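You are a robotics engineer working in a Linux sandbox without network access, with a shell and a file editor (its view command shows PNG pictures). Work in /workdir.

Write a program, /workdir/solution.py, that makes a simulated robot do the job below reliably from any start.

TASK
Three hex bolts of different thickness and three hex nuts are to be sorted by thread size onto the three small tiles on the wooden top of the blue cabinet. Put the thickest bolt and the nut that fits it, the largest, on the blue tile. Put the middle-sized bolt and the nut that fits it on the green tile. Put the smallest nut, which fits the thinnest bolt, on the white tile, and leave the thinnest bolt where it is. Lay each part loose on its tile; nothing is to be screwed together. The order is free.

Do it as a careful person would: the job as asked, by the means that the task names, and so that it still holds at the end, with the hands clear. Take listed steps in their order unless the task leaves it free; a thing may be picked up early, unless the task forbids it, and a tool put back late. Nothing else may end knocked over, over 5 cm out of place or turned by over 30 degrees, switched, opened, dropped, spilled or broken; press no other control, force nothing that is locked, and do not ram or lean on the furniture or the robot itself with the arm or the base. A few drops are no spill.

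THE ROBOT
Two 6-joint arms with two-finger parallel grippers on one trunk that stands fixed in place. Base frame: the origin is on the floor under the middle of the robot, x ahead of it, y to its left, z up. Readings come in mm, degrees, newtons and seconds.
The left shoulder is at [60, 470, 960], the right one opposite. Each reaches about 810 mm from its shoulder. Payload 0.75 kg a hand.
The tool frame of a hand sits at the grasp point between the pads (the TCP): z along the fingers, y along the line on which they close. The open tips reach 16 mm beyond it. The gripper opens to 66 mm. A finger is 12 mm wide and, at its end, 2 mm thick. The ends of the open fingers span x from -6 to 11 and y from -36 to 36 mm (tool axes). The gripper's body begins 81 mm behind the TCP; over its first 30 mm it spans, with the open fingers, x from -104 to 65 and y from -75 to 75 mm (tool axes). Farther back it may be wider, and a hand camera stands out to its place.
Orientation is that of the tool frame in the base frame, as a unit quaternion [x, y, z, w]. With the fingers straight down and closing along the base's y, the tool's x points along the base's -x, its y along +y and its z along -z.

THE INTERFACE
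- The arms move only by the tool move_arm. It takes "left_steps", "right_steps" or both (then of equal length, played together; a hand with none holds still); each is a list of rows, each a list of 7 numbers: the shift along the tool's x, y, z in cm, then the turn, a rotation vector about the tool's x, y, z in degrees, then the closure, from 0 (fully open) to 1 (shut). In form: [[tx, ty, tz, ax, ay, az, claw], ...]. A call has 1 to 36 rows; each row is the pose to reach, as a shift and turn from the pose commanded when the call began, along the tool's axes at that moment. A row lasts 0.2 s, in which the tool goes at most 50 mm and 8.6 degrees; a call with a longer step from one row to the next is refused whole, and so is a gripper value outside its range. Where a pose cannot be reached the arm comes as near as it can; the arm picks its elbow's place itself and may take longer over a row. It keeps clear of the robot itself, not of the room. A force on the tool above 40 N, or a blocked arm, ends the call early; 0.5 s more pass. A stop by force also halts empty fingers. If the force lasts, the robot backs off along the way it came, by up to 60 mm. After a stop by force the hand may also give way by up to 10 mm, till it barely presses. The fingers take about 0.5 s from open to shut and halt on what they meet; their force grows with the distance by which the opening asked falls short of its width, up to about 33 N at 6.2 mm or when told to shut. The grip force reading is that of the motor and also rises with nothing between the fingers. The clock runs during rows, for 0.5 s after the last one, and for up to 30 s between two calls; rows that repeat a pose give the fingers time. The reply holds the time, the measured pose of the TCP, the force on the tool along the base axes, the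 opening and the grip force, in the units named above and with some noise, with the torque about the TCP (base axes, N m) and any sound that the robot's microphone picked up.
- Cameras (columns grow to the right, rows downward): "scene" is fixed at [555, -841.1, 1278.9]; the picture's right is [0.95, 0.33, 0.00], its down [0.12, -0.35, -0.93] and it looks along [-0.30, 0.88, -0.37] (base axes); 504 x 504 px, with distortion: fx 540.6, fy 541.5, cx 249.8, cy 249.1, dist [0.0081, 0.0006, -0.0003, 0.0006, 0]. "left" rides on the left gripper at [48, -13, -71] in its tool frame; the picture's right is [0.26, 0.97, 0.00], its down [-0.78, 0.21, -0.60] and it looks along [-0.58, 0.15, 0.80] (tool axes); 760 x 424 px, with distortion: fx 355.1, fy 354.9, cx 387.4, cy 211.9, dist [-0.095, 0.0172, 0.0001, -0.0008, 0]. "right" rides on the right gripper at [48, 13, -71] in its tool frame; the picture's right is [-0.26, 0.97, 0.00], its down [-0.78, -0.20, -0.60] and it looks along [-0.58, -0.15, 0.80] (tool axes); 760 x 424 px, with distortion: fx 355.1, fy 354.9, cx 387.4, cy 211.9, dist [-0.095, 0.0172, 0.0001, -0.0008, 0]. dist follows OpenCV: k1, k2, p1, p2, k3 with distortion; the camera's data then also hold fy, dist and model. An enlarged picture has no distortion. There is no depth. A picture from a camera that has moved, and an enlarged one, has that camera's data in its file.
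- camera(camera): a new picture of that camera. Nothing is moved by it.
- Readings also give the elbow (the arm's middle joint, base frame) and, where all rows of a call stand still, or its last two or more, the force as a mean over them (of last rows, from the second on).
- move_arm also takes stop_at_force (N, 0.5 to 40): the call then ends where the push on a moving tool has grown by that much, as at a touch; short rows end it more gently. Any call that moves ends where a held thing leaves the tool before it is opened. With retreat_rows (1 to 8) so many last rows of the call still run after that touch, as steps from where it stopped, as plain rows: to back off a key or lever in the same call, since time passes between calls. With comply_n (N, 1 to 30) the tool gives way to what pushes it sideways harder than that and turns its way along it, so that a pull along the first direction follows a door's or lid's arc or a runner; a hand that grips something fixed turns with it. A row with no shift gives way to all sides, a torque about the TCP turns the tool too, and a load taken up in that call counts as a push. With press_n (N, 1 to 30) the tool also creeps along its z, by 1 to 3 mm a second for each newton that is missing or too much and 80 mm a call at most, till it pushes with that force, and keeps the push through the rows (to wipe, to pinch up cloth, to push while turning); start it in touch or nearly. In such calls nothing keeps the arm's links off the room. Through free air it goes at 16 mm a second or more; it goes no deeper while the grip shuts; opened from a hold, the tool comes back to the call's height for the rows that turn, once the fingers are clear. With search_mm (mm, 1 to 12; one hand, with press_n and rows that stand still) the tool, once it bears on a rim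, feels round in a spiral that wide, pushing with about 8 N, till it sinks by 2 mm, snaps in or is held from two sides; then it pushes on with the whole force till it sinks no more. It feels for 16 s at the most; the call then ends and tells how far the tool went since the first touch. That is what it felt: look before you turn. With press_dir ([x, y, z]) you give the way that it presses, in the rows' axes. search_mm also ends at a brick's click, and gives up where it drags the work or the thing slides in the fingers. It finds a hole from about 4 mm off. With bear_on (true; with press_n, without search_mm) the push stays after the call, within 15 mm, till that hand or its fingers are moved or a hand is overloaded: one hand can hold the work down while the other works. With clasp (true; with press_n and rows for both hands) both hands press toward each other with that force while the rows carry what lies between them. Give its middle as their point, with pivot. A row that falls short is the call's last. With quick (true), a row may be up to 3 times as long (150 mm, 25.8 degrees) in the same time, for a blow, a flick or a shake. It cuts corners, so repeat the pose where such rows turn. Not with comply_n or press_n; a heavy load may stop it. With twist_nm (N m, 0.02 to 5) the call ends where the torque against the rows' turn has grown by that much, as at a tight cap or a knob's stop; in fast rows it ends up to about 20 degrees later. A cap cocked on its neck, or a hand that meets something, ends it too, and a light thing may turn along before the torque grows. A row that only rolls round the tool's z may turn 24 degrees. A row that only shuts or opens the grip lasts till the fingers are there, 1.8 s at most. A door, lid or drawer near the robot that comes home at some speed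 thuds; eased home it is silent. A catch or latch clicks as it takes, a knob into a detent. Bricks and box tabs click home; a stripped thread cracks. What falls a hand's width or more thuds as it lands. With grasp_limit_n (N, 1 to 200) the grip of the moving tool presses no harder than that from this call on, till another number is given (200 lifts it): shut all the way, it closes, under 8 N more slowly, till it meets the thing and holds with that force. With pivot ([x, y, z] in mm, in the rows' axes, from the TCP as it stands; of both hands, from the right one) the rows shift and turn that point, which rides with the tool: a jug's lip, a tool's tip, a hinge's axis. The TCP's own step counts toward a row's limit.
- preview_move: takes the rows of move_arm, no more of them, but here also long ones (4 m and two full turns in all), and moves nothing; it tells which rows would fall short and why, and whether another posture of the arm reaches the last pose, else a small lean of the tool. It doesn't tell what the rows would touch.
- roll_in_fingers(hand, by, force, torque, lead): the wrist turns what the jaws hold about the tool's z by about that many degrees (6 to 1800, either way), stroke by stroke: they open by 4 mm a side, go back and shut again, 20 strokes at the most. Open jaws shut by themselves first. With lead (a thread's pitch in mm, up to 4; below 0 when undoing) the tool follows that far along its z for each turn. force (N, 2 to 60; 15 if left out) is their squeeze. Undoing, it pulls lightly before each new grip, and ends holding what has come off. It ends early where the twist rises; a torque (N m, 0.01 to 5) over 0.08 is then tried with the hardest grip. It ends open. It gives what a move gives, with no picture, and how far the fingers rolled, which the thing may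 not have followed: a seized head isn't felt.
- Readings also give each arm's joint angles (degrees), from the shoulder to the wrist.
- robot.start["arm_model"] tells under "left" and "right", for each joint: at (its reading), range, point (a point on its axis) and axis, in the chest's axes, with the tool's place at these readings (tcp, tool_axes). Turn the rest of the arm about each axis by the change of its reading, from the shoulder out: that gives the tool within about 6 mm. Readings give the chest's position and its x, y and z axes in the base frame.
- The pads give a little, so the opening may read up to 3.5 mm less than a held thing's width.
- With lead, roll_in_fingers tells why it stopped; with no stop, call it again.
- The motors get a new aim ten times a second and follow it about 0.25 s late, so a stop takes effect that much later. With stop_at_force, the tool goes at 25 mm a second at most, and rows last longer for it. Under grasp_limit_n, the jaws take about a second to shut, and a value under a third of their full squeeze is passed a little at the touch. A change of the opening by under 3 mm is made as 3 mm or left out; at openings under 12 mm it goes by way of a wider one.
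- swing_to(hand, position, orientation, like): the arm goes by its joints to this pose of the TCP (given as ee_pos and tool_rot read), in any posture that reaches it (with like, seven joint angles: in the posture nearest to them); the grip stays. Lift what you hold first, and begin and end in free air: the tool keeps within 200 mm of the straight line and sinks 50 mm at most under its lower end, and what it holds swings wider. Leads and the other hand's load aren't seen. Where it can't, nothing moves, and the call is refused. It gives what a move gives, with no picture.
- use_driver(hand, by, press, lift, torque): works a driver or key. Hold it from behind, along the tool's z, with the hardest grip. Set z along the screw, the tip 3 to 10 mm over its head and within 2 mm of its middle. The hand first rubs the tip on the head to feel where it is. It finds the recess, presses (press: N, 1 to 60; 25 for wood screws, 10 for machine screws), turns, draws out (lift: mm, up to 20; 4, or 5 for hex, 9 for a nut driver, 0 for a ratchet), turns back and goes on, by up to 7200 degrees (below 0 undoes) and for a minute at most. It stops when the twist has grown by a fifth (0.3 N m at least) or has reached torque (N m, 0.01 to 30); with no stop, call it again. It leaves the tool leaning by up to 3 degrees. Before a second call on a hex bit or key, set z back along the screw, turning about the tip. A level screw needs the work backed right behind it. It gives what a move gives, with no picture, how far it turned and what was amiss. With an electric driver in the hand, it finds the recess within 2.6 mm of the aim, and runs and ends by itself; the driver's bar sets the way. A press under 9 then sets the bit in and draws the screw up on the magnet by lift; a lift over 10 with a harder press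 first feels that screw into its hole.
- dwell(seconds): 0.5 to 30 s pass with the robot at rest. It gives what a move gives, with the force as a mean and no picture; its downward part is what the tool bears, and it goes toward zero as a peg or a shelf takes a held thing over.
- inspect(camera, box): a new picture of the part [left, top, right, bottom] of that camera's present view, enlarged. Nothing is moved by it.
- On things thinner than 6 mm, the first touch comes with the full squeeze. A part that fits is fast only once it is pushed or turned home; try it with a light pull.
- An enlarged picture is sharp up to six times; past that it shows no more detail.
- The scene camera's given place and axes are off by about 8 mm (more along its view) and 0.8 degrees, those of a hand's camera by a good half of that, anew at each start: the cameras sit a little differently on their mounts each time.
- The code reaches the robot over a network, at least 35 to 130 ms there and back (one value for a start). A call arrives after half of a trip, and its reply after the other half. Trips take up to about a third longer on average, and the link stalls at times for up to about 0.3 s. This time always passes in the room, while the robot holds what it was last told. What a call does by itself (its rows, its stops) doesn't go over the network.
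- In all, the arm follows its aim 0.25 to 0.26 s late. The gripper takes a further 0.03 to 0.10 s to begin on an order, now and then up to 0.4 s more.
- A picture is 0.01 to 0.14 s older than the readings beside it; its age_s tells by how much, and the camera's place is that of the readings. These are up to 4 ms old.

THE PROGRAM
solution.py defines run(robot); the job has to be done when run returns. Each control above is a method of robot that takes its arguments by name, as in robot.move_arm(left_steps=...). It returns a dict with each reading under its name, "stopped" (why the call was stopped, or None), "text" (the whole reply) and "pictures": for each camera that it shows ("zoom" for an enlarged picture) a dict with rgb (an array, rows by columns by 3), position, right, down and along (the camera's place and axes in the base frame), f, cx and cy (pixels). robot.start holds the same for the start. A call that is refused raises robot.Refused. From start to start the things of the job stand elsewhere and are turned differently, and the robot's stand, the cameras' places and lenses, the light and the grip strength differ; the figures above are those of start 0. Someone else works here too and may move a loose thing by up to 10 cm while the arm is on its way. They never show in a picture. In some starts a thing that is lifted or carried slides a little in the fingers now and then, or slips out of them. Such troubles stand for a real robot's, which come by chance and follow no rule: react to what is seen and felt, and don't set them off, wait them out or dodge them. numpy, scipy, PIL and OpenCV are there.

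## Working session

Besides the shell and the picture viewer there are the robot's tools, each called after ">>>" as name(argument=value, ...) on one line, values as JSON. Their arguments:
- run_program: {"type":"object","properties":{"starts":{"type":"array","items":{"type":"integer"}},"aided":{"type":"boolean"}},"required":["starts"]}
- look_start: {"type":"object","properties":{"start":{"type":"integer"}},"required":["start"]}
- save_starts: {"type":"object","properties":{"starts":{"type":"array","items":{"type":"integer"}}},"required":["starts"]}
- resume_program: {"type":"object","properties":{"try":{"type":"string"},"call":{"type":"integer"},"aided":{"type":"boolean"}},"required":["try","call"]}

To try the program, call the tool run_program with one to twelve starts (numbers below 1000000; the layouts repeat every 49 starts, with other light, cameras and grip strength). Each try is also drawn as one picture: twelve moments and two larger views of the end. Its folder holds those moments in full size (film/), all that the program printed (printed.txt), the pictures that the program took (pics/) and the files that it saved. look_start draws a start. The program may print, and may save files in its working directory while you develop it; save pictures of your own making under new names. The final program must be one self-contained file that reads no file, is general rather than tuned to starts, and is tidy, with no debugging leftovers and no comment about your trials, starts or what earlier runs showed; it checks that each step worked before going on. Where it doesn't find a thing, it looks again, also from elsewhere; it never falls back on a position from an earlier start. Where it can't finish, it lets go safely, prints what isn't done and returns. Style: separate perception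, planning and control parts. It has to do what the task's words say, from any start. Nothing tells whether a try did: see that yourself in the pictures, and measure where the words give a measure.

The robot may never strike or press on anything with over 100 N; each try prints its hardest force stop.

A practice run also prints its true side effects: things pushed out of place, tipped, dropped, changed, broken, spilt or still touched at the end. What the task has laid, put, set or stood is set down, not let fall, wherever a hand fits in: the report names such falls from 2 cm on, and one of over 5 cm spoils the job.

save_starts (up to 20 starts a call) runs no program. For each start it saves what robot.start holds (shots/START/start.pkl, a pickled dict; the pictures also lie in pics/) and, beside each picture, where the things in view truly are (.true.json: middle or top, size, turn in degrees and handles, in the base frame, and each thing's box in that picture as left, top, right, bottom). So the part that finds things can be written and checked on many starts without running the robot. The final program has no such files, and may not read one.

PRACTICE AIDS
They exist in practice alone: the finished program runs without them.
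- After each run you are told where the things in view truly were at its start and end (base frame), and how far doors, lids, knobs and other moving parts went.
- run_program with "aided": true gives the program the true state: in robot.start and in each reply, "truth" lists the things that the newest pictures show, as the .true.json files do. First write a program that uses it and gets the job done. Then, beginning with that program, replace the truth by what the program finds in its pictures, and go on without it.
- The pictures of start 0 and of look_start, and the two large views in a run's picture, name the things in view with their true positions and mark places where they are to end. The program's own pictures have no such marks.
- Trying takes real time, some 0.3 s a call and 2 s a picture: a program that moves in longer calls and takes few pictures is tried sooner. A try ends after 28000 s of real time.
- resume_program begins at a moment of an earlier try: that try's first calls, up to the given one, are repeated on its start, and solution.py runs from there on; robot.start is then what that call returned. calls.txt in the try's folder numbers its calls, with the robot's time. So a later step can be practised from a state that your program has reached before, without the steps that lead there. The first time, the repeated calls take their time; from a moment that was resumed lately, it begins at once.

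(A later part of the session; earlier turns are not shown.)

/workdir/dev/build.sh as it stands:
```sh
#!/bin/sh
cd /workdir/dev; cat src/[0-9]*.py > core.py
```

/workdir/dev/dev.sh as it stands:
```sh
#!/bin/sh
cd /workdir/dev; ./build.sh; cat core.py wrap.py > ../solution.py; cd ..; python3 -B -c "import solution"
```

```bash
cd /workdir/dev && sed -n 830,1240p core.py
```

```text
        past_front_edge = np.cumsum(top.sum(axis=1) > 30)[:, None] > 8
        areas = {"standing": ~without_gaps(~behind_top, 2), "unknown": past_front_edge & ~top, "edge": ~top}
        self.distances = {name: (distance_from(area) - distance_from(~area)) * self.CELL
                          for name, area in areas.items()}

    def distance(self, area, points):
        """From what is "standing" on the top, from what is "unknown" beside it, or from any "edge"."""
        cells = ((points - self.centre)[..., :2] / self.CELL).round().astype(int) + self.CELLS
        return self.distances[area][tuple(np.clip(cells, 0, 2 * self.CELLS).T)]

    def clearance(self, area, points):
        """A point in the air is clear if nothing stands under it, or if the top is seen through it."""
        rays = unit(points - self.eye)
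        steepness = np.maximum(-rays[:, 2], 0.01)
        behind = points + rays * ((points[:, 2] - self.centre[2]) / steepness)[:, None]
        return np.maximum(self.distance(area, points), np.minimum(self.distance(area, behind), 0)
                          + np.maximum(self.distance(area, behind), 0) * steepness)


def weighted_drift(drifts, place):
    """How far things appear displaced at a place, judged mostly by the nearest tile."""
    if not drifts:
        return np.zeros(3)
    places, shifts = zip(*drifts)
    return np.average(shifts, axis=0, weights=(flat_distance(places, place) + 30) ** -4)


@dataclass
class Hint:
    """What handling has taught about a place: a weight for or against a part of this name."""
    name: tuple
    place: np.ndarray
    weight: float


class Chart:
    """What lies where on the cabinet's top, gathered from one or more views.

    `centre` is a point on the wood among the tiles; it is measured if it is not known yet.
    """

    def __init__(self, centre, hints):
        self.centre, self.hints = centre, hints
        self.tiles, self.parts = {}, {}
        self.rooms = []  # one for each view
        self.sightings, self.things = [], []  # each is a list of fits, with the best one first
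        self.specks = []  # places of things that fit no model

    @property
    def level(self):
        return self.centre[2]

    @property
    def room(self):
        return self.rooms[0]

    def inset(self, place):
        """How far inside the top's edge a place lies, by the view that shows it best."""
        return max(room.distance("edge", place) for room in self.rooms)

    def missing(self):
        return [name for name in (*TILE_COLOURS, *NAMES) if name not in {**self.tiles, **self.parts}]

    def lies_on(self, name, colour):
        return (name in self.parts and colour in self.tiles
                and self.tiles[colour].margin(self.parts[name].points) > 0)

    def clutter(self, apart_from):
        """Points on all loose things but one."""
        others = [fits[0].points for fits in self.things if not any(fit is apart_from for fit in fits)]
        specks = [speck for speck in self.specks if flat_distance(apart_from.points, speck).min() > 12]
        return np.vstack([self.centre - 1000 * UP] + others + specks)

    def take_in(self, eye):
        view = eye.look()
        if self.centre is None:
            self.centre = self.measure_centre(eye, view)
        if self.centre is None:
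            return
        drifts = self.drifts(view)
        overall = weighted_drift(drifts, view.eye)
        view.pose = nudged(view.pose, -overall)
        self.add_tiles(view)
        self.rooms.append(Room(view, self.centre, self.tiles.values()))
        close_ups = []
        for spot in self.spots(view, eye.RANGE):
            if sum(part.score > GOOD_FIT and part.model.usual for part in self.parts.values()) == len(NAMES):
                break
            drift = weighted_drift(drifts, spot)
            place = spot + overall - drift
            if not any(seen.shows(place, 33 * seen.scale(place)) for seen in close_ups):
                close_up = eye.look(place + drift, 60)
                close_up.pose = nudged(close_up.pose, -drift)
                self.add_things(close_up, place, eye.TILT_ERROR)
                close_ups.append(close_up)

    def spots(self, view, reach):
        """Places that are worth a close-up: where something stands out, then all over the tiles."""
        spots = [blob.middle for blob in find_blobs(view, self.level, self.tiles)]
        spots += [carry(tile.pose, [x, y, 4]) for tile in self.tiles.values() for x in (0, -50, 50) for y in (-15, 15)]
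        return [spot for spot in spots if view.is_free(view.project(spot)) and self.inset(spot) > -10
                and flat_distance(spot, self.centre) < 650 and flat_distance(spot, view.eye) < reach]

    @staticmethod
    def measure_centre(eye, view):
        rough = measure_levels(view)
        fine = [place for middle in rough for place in measure_levels(eye.look(middle, 115))] or rough
        return np.r_[np.mean(fine, axis=0)[:2], np.median(fine, axis=0)[2]] if fine else None

    def drifts(self, view):
        """For each charted tile that a further view shows, its place and how far it appears displaced."""
        sightings = [(tile, *match_tile(view, tile, 45.0, (-4, 0, 4), 3.0)) for tile in self.tiles.values()]
        return [(tile.place, seen.place - tile.place) for tile, seen, score in sightings if score > 0.8]

    def add_tiles(self, view):
        for colour in set(TILE_COLOURS) - set(self.tiles):
            guess = Tile(colour, shift(*self.centre + TILE_HEIGHT * UP))
            tile, score = match_tile(view, guess, 480.0, range(-90, 90, 5), 3.0, rim_weight=1.0)
            if score > 1.12:
                self.tiles[colour] = match_tile(view, tile, 8.0, range(-4, 5), 1.0)[0]

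    def add_things(self, view, target, give_tilt):
        """Identifies what a close-up shows in its middle or at the target."""
        for whole in find_blobs(view, self.level, self.tiles):
            known = [fits[0] for fits in self.things if fits[0].score > GOOD_FIT]
            for _ in range(3):  # parts that lie close together make one blob
                taken = np.any([~view.free] + [silhouette(view, part, 1.5) for part in known], axis=0)
                blob = Blob(view, whole.evidence * ~taken, whole.support, whole.bare)
                central = view.shows(blob.middle, 27 * view.scale(blob.middle))
                if blob.area < 15 or not (central or flat_distance(blob.middle, target) < 30):
                    break
                fits = [seated(view, part, self.level, self.tiles) for part in identify(view, blob, give_tilt)
                        if share(taken, silhouette(view, part, 0)) < 0.2 + 0.3 * part.model.usual]
                for part in fits:
                    part.score -= 0.02 * shortfall(self.inset(part.middle), 10)
                fits.sort(key=lambda part: -part.score)
                if not fits or fits[0].score < FAINT_FIT:
                    self.specks += [blob.middle] * int(blob.area > 0.8 * whole.area)
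                    break
                self.add_thing(fits)
                known.append(fits[0])

    def add_thing(self, fits):
        """Of sightings that would take up the same space, the best one counts."""
        self.sightings.append(fits)
        self.things = []
        for new in sorted(self.sightings, key=lambda sighting: -sighting[0].score):
            if not any(new[0].pierces(old[0]) or old[0].pierces(new[0]) for old in self.things):
                self.things.append(new)
        self.name_things()

    def name_things(self, hopeful=False):
        """Shares the six names out among the things so that they fit best overall.

        If `hopeful`, names that would be left over also go to things that fit them only faintly.
        """
        merits, fits = np.zeros((len(self.things), len(NAMES))), {}
        for row, thing in enumerate(self.things):
            for part in thing:
                at = row, NAMES.index(part.model.name)
                merit = part.score + sum(hint.weight for hint in self.hints if hint.name == part.model.name
                                         and flat_distance(hint.place, part.place) < 15)
                if merit < FAIR_FIT:
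                    merit *= 0.01 * (hopeful and part.score > FAINT_FIT)
                if merit > merits[at]:
                    merits[at], fits[at] = merit, part
        pairs = zip(*linear_sum_assignment(merits ** 2, maximize=True))
        self.parts = {fits[at].model.name: fits[at] for at in pairs if at in fits}


# =============================================================================
# Planning: the arms' kinematics
# =============================================================================

def tip_pose(place, facing, lean=0.0, roll=0.0):
    """Fingers down with their tips at `place`, closing across the heading `facing`.

    With `lean` they point ahead along that heading, with `roll` to its left.
    """
    return shift(*place) @ turn("z", facing) @ turn("x", roll) @ turn("y", 180 - lean)


class Kinematics:
    """Joint angles: azimuth, upper arm's elevation, elbow's bend, and the wrist's three turns."""

    LOWEST = np.array([-150, 15, 14, -120, 15, -165])
    HIGHEST = np.array([150, 150, 160, 120, 123, 165])

    def __init__(self, start, side):
        model = start["arm_model"][side]
        shoulder, elbow, wrist = np.array(model["point"])[[1, 3, 5]]
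        self.shoulder = shoulder + start["chest position"]
        self.upper_arm = np.linalg.norm(elbow - shoulder)
        self.forearm = np.linalg.norm(wrist - elbow)
        self.hand = np.linalg.norm(model["tcp"] - wrist) + TIP_REACH

    def joints(self, tip):
        upper, fore = self.upper_arm, self.forearm
        wrist = tip[:3, 3] - self.hand * tip[:3, 2] - self.shoulder
        stretch = (wrist @ wrist - upper ** 2 - fore ** 2) / (2 * upper * fore)
        bend = max(np.arccos(np.clip(stretch, -1, 1)), np.radians(self.LOWEST[2]))
        rise = (np.arctan2(wrist[2], np.hypot(*wrist[:2]))
                + np.arctan2(fore * np.sin(bend), upper + fore * np.cos(bend)))
        hand = (turn("z", heading(wrist)) @ turn("y", 90 - np.degrees(rise - bend))).T @ tip
        return np.array([heading(wrist), np.degrees(rise), np.degrees(bend), heading(hand[:, 2]),
                         np.degrees(np.arccos(np.clip(hand[2, 2], -1, 1))),
                         heading([-hand[2, 0], hand[2, 1]])])

    def tip(self, joints):
        azimuth, rise, bend, twist, pitch, roll = joints
        return (shift(*self.shoulder) @ turn("z", azimuth) @ turn("y", 90 - rise)
                @ shift(0, 0, self.upper_arm) @ turn("y", bend) @ shift(0, 0, self.forearm)
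                @ turn("z", twist) @ turn("y", pitch) @ turn("z", roll) @ shift(0, 0, self.hand))

    def tilted(self, tip, spin):
        """The pose with the hand turned about the wrist."""
        return nudged(tip @ shift(0, 0, -self.hand), spin=spin) @ shift(0, 0, self.hand)

    def limited(self, joints):
        return np.clip(joints, self.LOWEST, self.HIGHEST)

    def spare(self, joints):
        """How many degrees are left to the nearest limit."""
        return np.minimum(joints - self.LOWEST, self.HIGHEST - joints).min()

    def azimuth(self, place):
        return heading(place - self.shoulder)

    def line(self, start, goal, pace):
        """Joint angles that take the tips straight from start to goal in steps of `pace` mm.

        The hand turns about the vertical in the direction that its last joint allows.
        """
        def swing_and_facing(pose):
            facing = heading([pose[1, 1] - pose[0, 0], -pose[0, 1] - pose[1, 0]])
            azimuth = self.azimuth(pose[:3, 3])
            return np.r_[pose[:3, 3], spin_between(tip_pose(pose[:3, 3], facing), pose),
                         azimuth + wrapped(facing - azimuth)]

        first, last = swing_and_facing(start), swing_and_facing(goal)
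        change = last - first
        steps = int(np.ceil(max(np.linalg.norm(change[:3]) / pace, np.linalg.norm(change[3:]) / 6, 1)))
        return [self.limited(self.joints(nudged(tip_pose(way[:3], way[6]), spin=way[3:6])))
                for way in np.linspace(first, last, steps + 1)[1:]]


# =============================================================================
# Planning: grasps, places and ways
# =============================================================================

CARRY_HEIGHT = 38.0  # of the tips over the wood: clear of a bolt on a tile, and no more
HIGH_CARRY_HEIGHT = 85.0
TRAVEL_HEIGHT = 135.0  # of the empty tips over the shoulders

# Outermost points of the gripper's rail, motor, camera and wrist, in the frame between the tips.
GRIPPER_BODY = np.array([[x, side * y, z] for side in (-1, 1) for x, y, z in (
    (25, 50, -55), (-25, 50, -55), (35, 78, -100), (-35, 78, -100), (68, 35, -90),
    (-104, 35, -115), (-140, 35, -150), (40, 40, -220), (-40, 40, -220))], float)


@dataclass
class Stance:
    """How a hand stands with its tips on a surface, around a part at `place`."""
    place: np.ndarray
    facing: float
    lean: float
    roll: float
    opening: float
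    cost: float = 0.0

    def tip(self, height=0.0):
        tilts = np.abs(np.sin(np.radians([self.lean, self.roll])))
        lowest_corner = tilts @ [FingerTips.HALF_WIDTH, self.opening / 2 + FingerTips.THICKNESS]
        offset = carry(turn("z", self.facing), [0.1 * self.lean, 0, lowest_corner + height])
        return tip_pose(self.place + offset, self.facing, self.lean, self.roll)

    def backed_off(self, back, away):
        """The tips drawn back along the fingers, and toward the camera's side."""
        return self.tip() @ shift(back, 0, -away)

    def finger_points(self):
        return carry(self.tip(), [[x * (5 + 0.3 * up), side * (self.opening / 2 + out), -up]
                                  for x in (-1, 0, 1) for side in (-1, 1)
                                  for up, out in ((1, -4), (1, 2), (8, 5), (16, 8), (26, 12))])


@dataclass
class Transfer:
    side: str
    part: Part
    pick: Stance
    drop: Stance
    tile: Tile  # None where the part is only passed on by way of the wood
    cost: float


class Planner:
    """Weighs the ways in which one arm can move one part."""

    def __init__(self, side, kinematics, chart, part):
        self.side, self.kinematics, self.chart, self.part = side, kinematics, chart, part
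        self.clutter = cKDTree(chart.clutter(apart_from=part))

    def intrusion(self, tip, area):
        """How much nearer than is safe the gripper's body comes; its high points count less."""
        body = carry(tip, GRIPPER_BODY)
        weights = np.clip((300 - body[:, 2] + self.chart.level) / 150, 0.2, 1)
        return (weights * shortfall(self.chart.room.clearance(area, body), 25)).max()

    def cost(self, stance):
        tip = stance.tip()
        postures = [self.kinematics.joints(pose) for pose in (tip, shift(0, 0, CARRY_HEIGHT) @ tip)]
        spare = min(self.kinematics.spare(joints) for joints in postures)
        if spare < 8:
            return np.inf
        fingers = stance.finger_points()
        gap = self.clutter.query(fingers)[0].min()
        low = fingers[fingers[:, 2] < self.chart.level + TILE_HEIGHT]
        if len(low):
            gap = min([gap] + [-tile.margins(low).max() for tile in self.chart.tiles.values()])
        return ((shortfall(postures[1][2], 55) / 12) ** 2 + (shortfall(spare, 20) / 10) ** 2
                + (postures[0][5] / 90) ** 2 + (shortfall(gap, 18) / 8) ** 2 + 2 * shortfall(gap, 3)
                + 0.2 * self.intrusion(tip, "standing") + 0.015 * self.intrusion(tip, "unknown"))

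    def feasible(self, stances):
        costed = [replace(stance, cost=stance.cost + self.cost(stance)) for stance in stances]
        return [stance for stance in costed if stance.cost < np.inf]

    def picks(self, failed):
        """Grasps of the part. One like a grasp that has failed is worth less."""
        part, stances = self.part, []
        for angle, lean, roll, play in itertools.product(
                part.model.grip_headings, range(-30, 41, 10), (0, -10, 10, -20, 20), (20, 10)):
            facing = part.heading + angle
            repeats = sum(flat_distance(old.place, part.place) < 15 and abs(wrapped(old.facing - facing)) < 25
                          for old in failed)
            cost = (lean / (12 + min(part.model.height, 10))) ** 2 + (roll / 8) ** 2 + (20 - play) / 8 + repeats
            stances.append(Stance(part.place, facing, lean, roll, part.model.grip_width + play, cost))
        return self.feasible(stances)

    def drops(self, places, margin):
        """For each lean, the best way to set the part down. `margin` tells how safely points lie."""
        model, options = self.part.model, []
        half_length, half_width = np.abs(model.points[:, :2]).max(axis=0)
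        footprint = [[x * half_length, y * half_width, 4] for x in (-1, -0.5, 0, 0.5, 1) for y in (-1, 1)]
        for place, swing in itertools.product(places, range(-90, 91, 15)):
            facing = self.kinematics.azimuth(place) + swing
            points = carry(shift(*place) @ turn("z", facing), footprint)
            inside, gap = margin(points), self.clutter.query(points)[0].min()
            if inside > 8 and gap > 6:
                options.append((place, facing, (shortfall(inside, 26) / 9) ** 2 + (shortfall(gap, 32) / 11) ** 2))
        by_lean = [self.feasible(Stance(place, facing, lean, 0, model.grip_width + 14, cost)
                                 for place, facing, cost in options) for lean in range(-10, 51, 10)]
        return [min(stances, key=lambda stance: stance.cost) for stances in by_lean if stances]

    def transfers(self, tile, failed):
        """Ways to take the part to the tile."""
        grid = itertools.product(range(-55, 56, 11), (-9, 0, 9), [0])
        return self.paired(self.picks(failed), carry(tile.pose, list(grid)), tile.margin, tile)

    def relays(self, failed):
        """Ways to take the part to the bare wood midway between the arms, where both reach it."""
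        def margin(points):
            return min([self.chart.room.distance("edge", points).min()]
                       + [-tile.margins(points).max() for tile in self.chart.tiles.values()]) - 15

        grid = np.array(list(itertools.product(range(250, 480, 25), range(-75, 76, 25), [self.chart.level])))
        return self.paired(self.picks(failed), grid[flat_distance(grid, self.part.place) > 30], margin, None)

    def paired(self, picks, places, margin, tile):
        """A part comes down tilted by the change of lean, which a long one bears less well."""
        tolerance = 11 if self.part.model.kind == "bolt" else 17
        return [Transfer(self.side, self.part, pick, drop, tile,
                         pick.cost + drop.cost + (drop.lean / 28) ** 2 + ((drop.lean - pick.lean) / tolerance) ** 2)
                for drop in (self.drops(places, margin) if picks else []) for pick in picks]

    def carry_height(self, transfer):
        """Low, so that a part that slips falls little, unless the gripper has to clear something."""
        way = self.kinematics.line(transfer.pick.tip(CARRY_HEIGHT), transfer.drop.tip(CARRY_HEIGHT), 10)
        intrusions = [self.intrusion(self.kinematics.tip(joints), "standing") for joints in way]
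        clear = max(intrusions) <= max(intrusions[0], intrusions[-1]) + 10
        return CARRY_HEIGHT if clear else HIGH_CARRY_HEIGHT


def plan_transfer(planners, tile, failed):
    """The best way to the tile or, if there is no good one, to a place from which there may be."""
    options = [transfer for planner in planners for transfer in planner.transfers(tile, failed)]
    if not options:
        options = [transfer for planner in planners for transfer in planner.relays(failed)]
    if not options:
        raise Setback("no arm reaches it")
    return min(options, key=lambda transfer: transfer.cost)


def overhead(kinematics, tip):
    """The pose raised to the height at which an empty hand travels."""
    return nudged(tip, (kinematics.shoulder[2] + TRAVEL_HEIGHT - tip[2, 3]) * UP)


def travelling(kinematics, azimuth, radius, lean=0.0):
    place = carry(shift(*kinematics.shoulder) @ turn("z", azimuth), [radius, 0, TRAVEL_HEIGHT])
    return tip_pose(place, azimuth, lean)


def plan_parking(kinematics, side, scene):
    """A high, drawn-in pose that keeps the arm out of the middle of the scene camera's view."""
    def off_centre(pose):
        hand = carry(pose, np.vstack([GRIPPER_BODY, np.zeros(3)]))
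        return -(unit(hand - scene.eye) @ scene.pose[:3, 2]).max()

    return max((travelling(kinematics, -SIDES[side] * inward, 210) for inward in (65, 30, 0, -30)), key=off_centre)
```

```bash
cd /workdir/dev && sed -n 1240,1640p core.py; ./dev.sh
```

```text
    return max((travelling(kinematics, -SIDES[side] * inward, 210) for inward in (65, 30, 0, -30)), key=off_centre)


def plan_backdrops(kinematics, mount, chart):
    """Poses in which a hand's camera sees its open fingertips against the top, the surest first."""
    def margin(tip):
        eye, fingers = (tip @ mount)[:3, 3], carry(tip, [[0, side * FULL_OPENING / 2, 0] for side in (-1, 1)])
        behind = eye + (fingers - eye) * (chart.level - eye[2]) / (fingers - eye)[:, 2:]
        return min(chart.room.distance("edge", behind).min(), chart.room.distance("standing", tip[:3, 3]) - 60, 60)

    poses = [travelling(kinematics, azimuth, radius) for radius in (250, 310, 370) for azimuth in range(-60, 61, 20)]
    return sorted(poses, key=lambda tip: -margin(tip))[:4]


def plan_lookouts(chart, wanted):
    """Places to look at with a hand's camera: where wanted parts were put, then all over the top."""
    likely = [hint.place[:2] for hint in reversed(chart.hints) if hint.name in wanted and hint.weight > 0]
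    return likely + [(x, side * y) for side in (1, -1) for y in (70, 270) for x in (290, 410, 530)]


def plan_vantage(kinematics, chart, place):
    """A pose, clear of tall things, from which the hand's camera sees a place."""
    azimuth = heading(place - kinematics.shoulder[:2])
    for radius in np.arange(np.clip(flat_distance(place, kinematics.shoulder) - 90, 211, 500), 210, -30):
        tip = travelling(kinematics, azimuth, radius, lean=shortfall(-radius, -400) / 5)
        if chart.room.distance("standing", tip[:3, 3]) > 70 if chart.rooms else tip[0, 3] < 330:
            return tip
    return travelling(kinematics, azimuth, 210)


# =============================================================================
# Control: the arms
# =============================================================================

class Arm:
    """Moves one arm's fingertips to poses on the chart, allowing for the lag of its soft joints."""

    ROWS_PER_CALL = 36
    ROW_SHIFT, ROW_TURN = 45.0, 8.0
    TOUCH_STEP, TOUCH_FORCE, BUMP_FORCE = 2.0, 2.5, 6.0
    GRIP_FORCE = 40.0

    def __init__(self, robot, side):
        self.robot, self.side = robot, side
        self.kinematics = Kinematics(robot.start, side)
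        self.origin = np.zeros(3)  # what has to be added to a reading to get a place on the chart
        self.tilt = np.zeros(3)  # how the hand is turned from what the motors tell
        self.closure = 0.0
        # How many degrees each joint stays behind its aim when it turns back, and forth.
        self.lag = np.array([[-0.12, 0.22, -0.9, -0.1, -0.15, -0.15], [0.13, 2.15, 0.0, 0.1, 0.2, 0.2]])
        self.friction = 6.0  # the largest upward force that the joints feign in free air
        self.read(robot.start)
        self.aim, self.aim_is_known = self.reading, False

    @property
    def tip(self):
        return self.kinematics.tilted(self.reading, self.tilt)

    def read(self, reply):
        tcp = shift(*self.origin + reply[f"{self.side}_ee_pos"])
        tcp[:3, :3] = Rotation.from_quat(reply[f"{self.side}_tool_rot"]).as_matrix()
        self.reading = tcp @ shift(0, 0, TIP_REACH)
        self.opening = reply[f"{self.side}_width"]
        self.force = np.array(reply.get(f"{self.side}_mean force", reply[f"{self.side}_ft_force"]))

    def relocate(self, origin):
        """Corrects where the arm is believed to stand on the chart; nothing moves."""
        by, self.origin = origin - self.origin, origin
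        self.kinematics.shoulder = self.kinematics.shoulder + by
        self.reading, self.aim = nudged(self.reading, by), nudged(self.aim, by)

    def lag_band(self, joints):
        """The lags at this posture: the shoulder lifts the harder, the farther the arm is out."""
        reach = flat_distance(self.kinematics.tip(joints)[:3, 3], self.kinematics.shoulder)
        band = self.lag.copy()
        band[1, 1] += 0.0048 * (reach - 450)
        return band

    def move(self, *goals, pace=30.0, opening=None, free_air=True):
        """Takes the tips straight from goal to goal, and returns how hard they then bear down.

        Moves that are meant to end in free air also refine the lags and the friction.
        """
        kinematics = self.kinematics
        if opening is not None:
            self.closure = 1 - opening / FULL_OPENING
        stations = [self.reading] + [kinematics.tilted(goal, -self.tilt) for goal in goals]
        path = [kinematics.joints(self.reading)]
        for start, goal in zip(stations, stations[1:]):
            path += kinematics.line(start, goal, pace)
        lag, aims = kinematics.joints(self.aim) - path[0], []
        for before, joints in zip(path, path[1:]):
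            band = self.lag_band(joints)
            lag = np.clip(np.clip(lag, *band) + 12 * (joints - before), *band)
            aims.append(kinematics.tip(joints + lag))
        self.play(aims + aims[-1:] * 2)
        push = self.force[2] - self.friction
        if free_air:
            self.friction += np.clip(push, 0, 2)
        if free_air and self.aim_is_known and push < self.BUMP_FORCE:
            surprise = np.clip(path[-1] - kinematics.joints(self.reading), -0.6, 0.6)
            self.lag += 0.5 * surprise * (lag == band)
            self.lag[1] = np.maximum(self.lag[1], self.lag[0] + 0.05)
        return push

    def touch_down(self, goal, above, below):
        """Lowers the tips in small steps from free air over `goal` till they bear, and eases the push off.

        Returns whether they have met something.
        """
        for height in np.arange(above, -below, -self.TOUCH_STEP):
            push = self.move(nudged(goal, height * UP), pace=8.0, free_air=height == above)
            held_up = self.tip[2, 3] - goal[2, 3] - height
            if push > self.TOUCH_FORCE or held_up > 8:
                joints = self.kinematics.joints(self.reading)
                self.play([self.kinematics.tip(joints + self.lag_band(joints).mean(axis=0))] * 2)
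                return True
        return False

    def grip(self, opening):
        self.closure = 1 - min(opening / FULL_OPENING, 1)
        self.play([self.aim] * 4)

    def play(self, aims):
        """Sends tip poses as rows of move_arm. A call that ends early is a setback."""
        rows = [self.aim]
        for aim in aims:
            by, spin, last = aim[:3, 3] - rows[-1][:3, 3], spin_between(rows[-1], aim), rows[-1]
            count = int(max(np.linalg.norm(by) / self.ROW_SHIFT, np.linalg.norm(spin) / self.ROW_TURN)) + 1
            rows += [nudged(last, by * k / count, spin * k / count) for k in range(1, count + 1)]
        for first in range(1, len(rows), self.ROWS_PER_CALL):
            batch = rows[first:first + self.ROWS_PER_CALL]
            try:
                reply = self.robot.move_arm(**{f"{self.side}_steps": [self.row(aim) for aim in batch]},
                                            grasp_limit_n=self.GRIP_FORCE)
            except self.robot.Refused as refusal:
                raise Setback(f"the {self.side} arm refused a move: {refusal}") from refusal
            self.read(reply)
            if reply["stopped"]:
                self.aim, self.aim_is_known = self.reading, False
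                raise Setback(f"the {self.side} arm stopped: {reply['stopped']}")
            self.aim = batch[-1]

    def row(self, aim):
        step = shift(0, 0, TIP_REACH) @ np.linalg.inv(self.aim) @ aim @ shift(0, 0, -TIP_REACH)
        return [*(step[:3, 3] / 10).tolist(), *spin_between(np.eye(4), step).tolist(), float(self.closure)]

    def fix_aim(self):
        """In free air: gives the arm an absolute aim, since rows only count from the last one."""
        tcp = nudged(self.aim, -self.origin) @ shift(0, 0, -TIP_REACH)
        with suppress(self.robot.Refused):
            reply = self.robot.swing_to(hand=self.side, position=tcp[:3, 3].tolist(),
                                        orientation=Rotation.from_matrix(tcp[:3, :3]).as_quat().tolist())
            self.read(reply)
            self.aim_is_known = not reply["stopped"]


# =============================================================================
# Control: picking up and setting down
# =============================================================================

class NotThere(Setback):
    """What lies at a charted place is not the part that was expected."""


class Hand:
    """An arm with its camera."""

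    PAD_GIVE = 2.5

    def __init__(self, robot, side, scene):
        self.arm = Arm(robot, side)
        self.eye = HandEye(robot, self.arm)
        self.scene = scene
        self.suspected_origin, self.tilt_gain = self.arm.origin, 0.8
        self.source = None  # the stance in which the part in the fingers was picked up

    def calibrate(self, chart):
        for pose in plan_backdrops(self.arm.kinematics, self.eye.mount, chart):
            if not self.eye.calibrated:
                self.arm.move(pose, opening=FULL_OPENING)
                self.eye.look()

    def pick_up(self, part, stance):
        arm = self.arm
        vantage = stance.backed_off(40, 95)
        arm.move(overhead(arm.kinematics, vantage), vantage, opening=FULL_OPENING)
        part, stance = self.home_in(part, stance, reach=50, rise=28)
        self.approach(stance.backed_off(10, 40), pace=20, opening=stance.opening + 12)
        part, stance = self.home_in(part, stance, reach=14, rise=22)
        self.approach(stance.tip(16), pace=10, opening=stance.opening)
        part, stance = self.home_in(part, stance, reach=8, rise=4)
        stance = self.straddle(part, stance)
        arm.grip(0)
        self.check_hold(part)
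        self.source = stance
        held = carry(np.linalg.inv(arm.tip), part.points)
        self.eye.load = [held + 4 * unit(held - held.mean(axis=0)) + [0, side, 0] for side in (-3, 3)]

    def approach(self, pose, pace, opening):
        if self.arm.move(pose, pace=pace, opening=opening) > Arm.BUMP_FORCE:
            raise NotThere("the fingers meet something too early")

    def home_in(self, part, stance, reach, rise):
        """Looks at the part, and corrects the arm's place on the chart and the stance's facing by it."""
        arm = self.arm
        seen = sight_part(self.eye.look(part.middle, reach + part.model.radius + 8), part, reach, rise)
        if seen.score < FAINT_FIT:
            raise NotThere("the hand's camera does not see it there")
        origin = arm.origin + part.place - seen.place
        if flat_distance(origin, arm.origin) > 28 and flat_distance(origin, self.suspected_origin) > 15:
            self.suspected_origin = origin
            raise Setback("it lies well off its charted place")
        in_hand = carry(np.linalg.inv(arm.tip), seen.place)
        if part.model.usual:
            arm.tilt = np.clip(arm.tilt + self.tilt_gain * np.degrees(np.cross(seen.pose[:3, 2], UP)), -10, 10)
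            self.tilt_gain = max(0.75 * self.tilt_gain, 0.4)
        arm.relocate(arm.origin + part.place - carry(arm.tip, in_hand))
        turned = wrapped(seen.heading - part.heading, part.model.symmetry)
        return (replace(part, pose=nudged(part.pose, spin=turned * UP)),
                replace(stance, facing=stance.facing + turned))

    def straddle(self, part, stance):
        """Sets the open tips down on both sides of the part.

        The surface is felt where the part's looks put it only if the part has the expected size.
        """
        arm = self.arm
        for slack in (1.0, 1.3, 1.7):
            touched = arm.touch_down(stance.tip(), above=5, below=12)
            part, stance = self.home_in(part, stance, reach=8, rise=3)
            along, across, height = carry(turn("z", -stance.facing), (arm.tip - stance.tip())[:3, 3])
            if height > 12 or (height < -6 and not touched):
                raise NotThere("it is not of the size that it seemed")
            if abs(along) < 2.5 * slack and abs(across) < 3.5 * slack and height < 2.2 * slack:
                return stance
            arm.move(nudged(arm.tip, 12 * UP), pace=12)
        raise Setback("the fingers do not come down around it")

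    def check_hold(self, part):
        width = part.model.grip_width
        if not width - self.PAD_GIVE < self.arm.opening < width / np.cos(np.pi / 6) + 0.5:
            raise Setback(f"the fingers hold something {self.arm.opening:.1f} mm wide")

    def deliver(self, transfer, height):
        """Carries the part at `height` over its source, and sets it down."""
        self.carry_to(transfer.drop, height)
        self.check_hold(transfer.part)
        self.set_down(self.line_up(transfer.drop, transfer.tile) if transfer.tile else transfer.drop)

    def line_up(self, stance, tile):
        """The stance, moved along with the tile as the hand's camera sees it."""
        for _ in range(4):
            seen = sight_tile(self.eye.look(), tile)
            if seen is None:
                break
            place = carry(seen.pose @ np.linalg.inv(tile.pose), stance.place)
            correction, stance, tile = flat_distance(place, stance.place), replace(stance, place=place), seen
            if correction < 8:
                return stance
            self.arm.move(stance.tip(CARRY_HEIGHT - TILE_HEIGHT), pace=12)
        raise Setback(f"the {tile.colour} tile is not where it was")

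    def carry_to(self, stance, height):
        arm = self.arm
        level = min(stance.place[2], self.source.place[2])
        lifted = nudged(arm.tip, shortfall(arm.tip[2, 3], level + height) * UP)
        arm.move(lifted, pace=12)
        if not arm.aim_is_known:
            arm.fix_aim()
        rise = level - stance.place[2]
        arm.move(stance.tip(rise + height), stance.tip(rise + CARRY_HEIGHT - 3), pace=20)

    def set_down(self, stance):
        if not self.arm.touch_down(stance.tip(), above=10, below=20):
            raise Setback("there is no surface where one was seen")
        self.arm.grip(stance.opening)
        self.source = None

    def put_back(self):
        self.arm.grip(0)
        if self.arm.opening > 1:
            self.carry_to(self.source, CARRY_HEIGHT)
            self.set_down(self.source)

    def withdraw(self):
        """Puts back what is still in the fingers, lets go and parks the arm."""
        arm = self.arm
        if self.source:
            with suppress(Setback):
                self.put_back()
        self.source, self.eye.load = None, []
        for _ in range(3):
            with suppress(Setback):
                if arm.closure == 1:
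                    arm.grip(arm.opening + 14)
                clear = nudged(arm.tip, 25 * UP)
                arm.move(clear, pace=12, free_air=False)
                arm.move(overhead(arm.kinematics, clear @ shift(0, 0, -110)),
                         plan_parking(arm.kinematics, arm.side, self.scene.camera()), pace=40)
                break
        arm.fix_aim()


# =============================================================================
# Control: the job
# =============================================================================

class Sorter:
    """Charts the top afresh before each part, so that every step is checked by the next look."""

    ROUNDS, ATTEMPTS, SEARCHES = 45, 9, 2

    def __init__(self, robot):
        self.scene = Eye(robot, "scene")
        self.hands = {side: Hand(robot, side, self.scene) for side in SIDES}
        self.origin = np.zeros(3)  # the arms' place on the chart, as the last good grasp has shown it
        self.centre, self.hints, self.failed_picks = None, [], []
        self.attempts, self.vain_searches = Counter(), Counter()
        self.undone = list(JOB)

    def sort(self):
        """Does the job as far as it can be done."""
        self.withdraw()
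        for _ in range(self.ROUNDS):
            chart = self.survey()
            self.undone = [(name, colour) for name, colour in JOB if not chart.lies_on(name, colour)]
            if not self.doable(chart):
                if self.undone and self.worth_searching(chart):
                    continue
                chart.name_things(hopeful=True)
            if not self.doable(chart):
                return
            self.attempt(chart, *min(self.doable(chart), key=lambda step: self.attempts[step[0]]))

    def doable(self, chart):
        return [(name, colour) for name, colour in self.undone
                if name in chart.parts and colour in chart.tiles and self.attempts[name] < self.ATTEMPTS]

    def withdraw(self):
        for hand in sorted(self.hands.values(), key=lambda hand: -abs(hand.arm.tip[1, 3])):
            hand.withdraw()

    def worth_searching(self, chart):
        return [name for name in chart.missing() if self.vain_searches[name] < self.SEARCHES]

    def survey(self):
        """Charts the top with the scene camera, and looks with the hands for what that misses."""
        chart, busy = Chart(self.centre, self.hints), None
        chart.take_in(self.scene)
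        for place in plan_lookouts(chart, chart.missing()):
            if not self.worth_searching(chart):
                break
            hand = self.hands["left" if place[1] > 0 else "right"]
            if busy not in (None, hand):
                busy.withdraw()
            busy = hand
            with suppress(Setback):
                hand.arm.move(plan_vantage(hand.arm.kinematics, chart, place), opening=FULL_OPENING)
                chart.take_in(hand.eye)
        if busy:
            busy.withdraw()
        self.vain_searches = Counter({name: self.vain_searches[name] + 1 for name in chart.missing()})
        self.centre = chart.centre
        return chart

    def attempt(self, chart, name, colour):
        self.attempts[name] += 1
        part, hand = chart.parts[name], None
        planners = {side: Planner(side, hand.arm.kinematics, chart, part) for side, hand in self.hands.items()}
        try:
            transfer = plan_transfer(planners.values(), chart.tiles[colour], self.failed_picks)
            hand = self.hands[transfer.side]
            hand.calibrate(chart)
            hand.pick_up(part, transfer.pick)
            self.origin = hand.arm.origin
            hand.deliver(transfer, planners[transfer.side].carry_height(transfer))
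            self.hints.append(Hint(name, transfer.drop.place, 0.1))
        except Setback as setback:
            print(f"M{name[1]} {name[0]}: {setback}; looking again.")
            if hand:
                self.failed_picks.append(transfer.pick)
            if isinstance(setback, NotThere):
                self.hints.append(Hint(name, part.place, -0.1))
        if hand:
            hand.withdraw()
        for hand in self.hands.values():
            hand.arm.relocate(self.origin)


def run(robot):
    sorter = Sorter(robot)
    try:
        sorter.sort()
    except Exception as error:  # whatever went wrong, the hands must not be left holding or low
        print(f"Giving up: {error!r}")
        sorter.withdraw()
    for (kind, size), colour in sorter.undone:
        print(f"Not done: the M{size} {kind} is not seen on the {colour} tile.")
```

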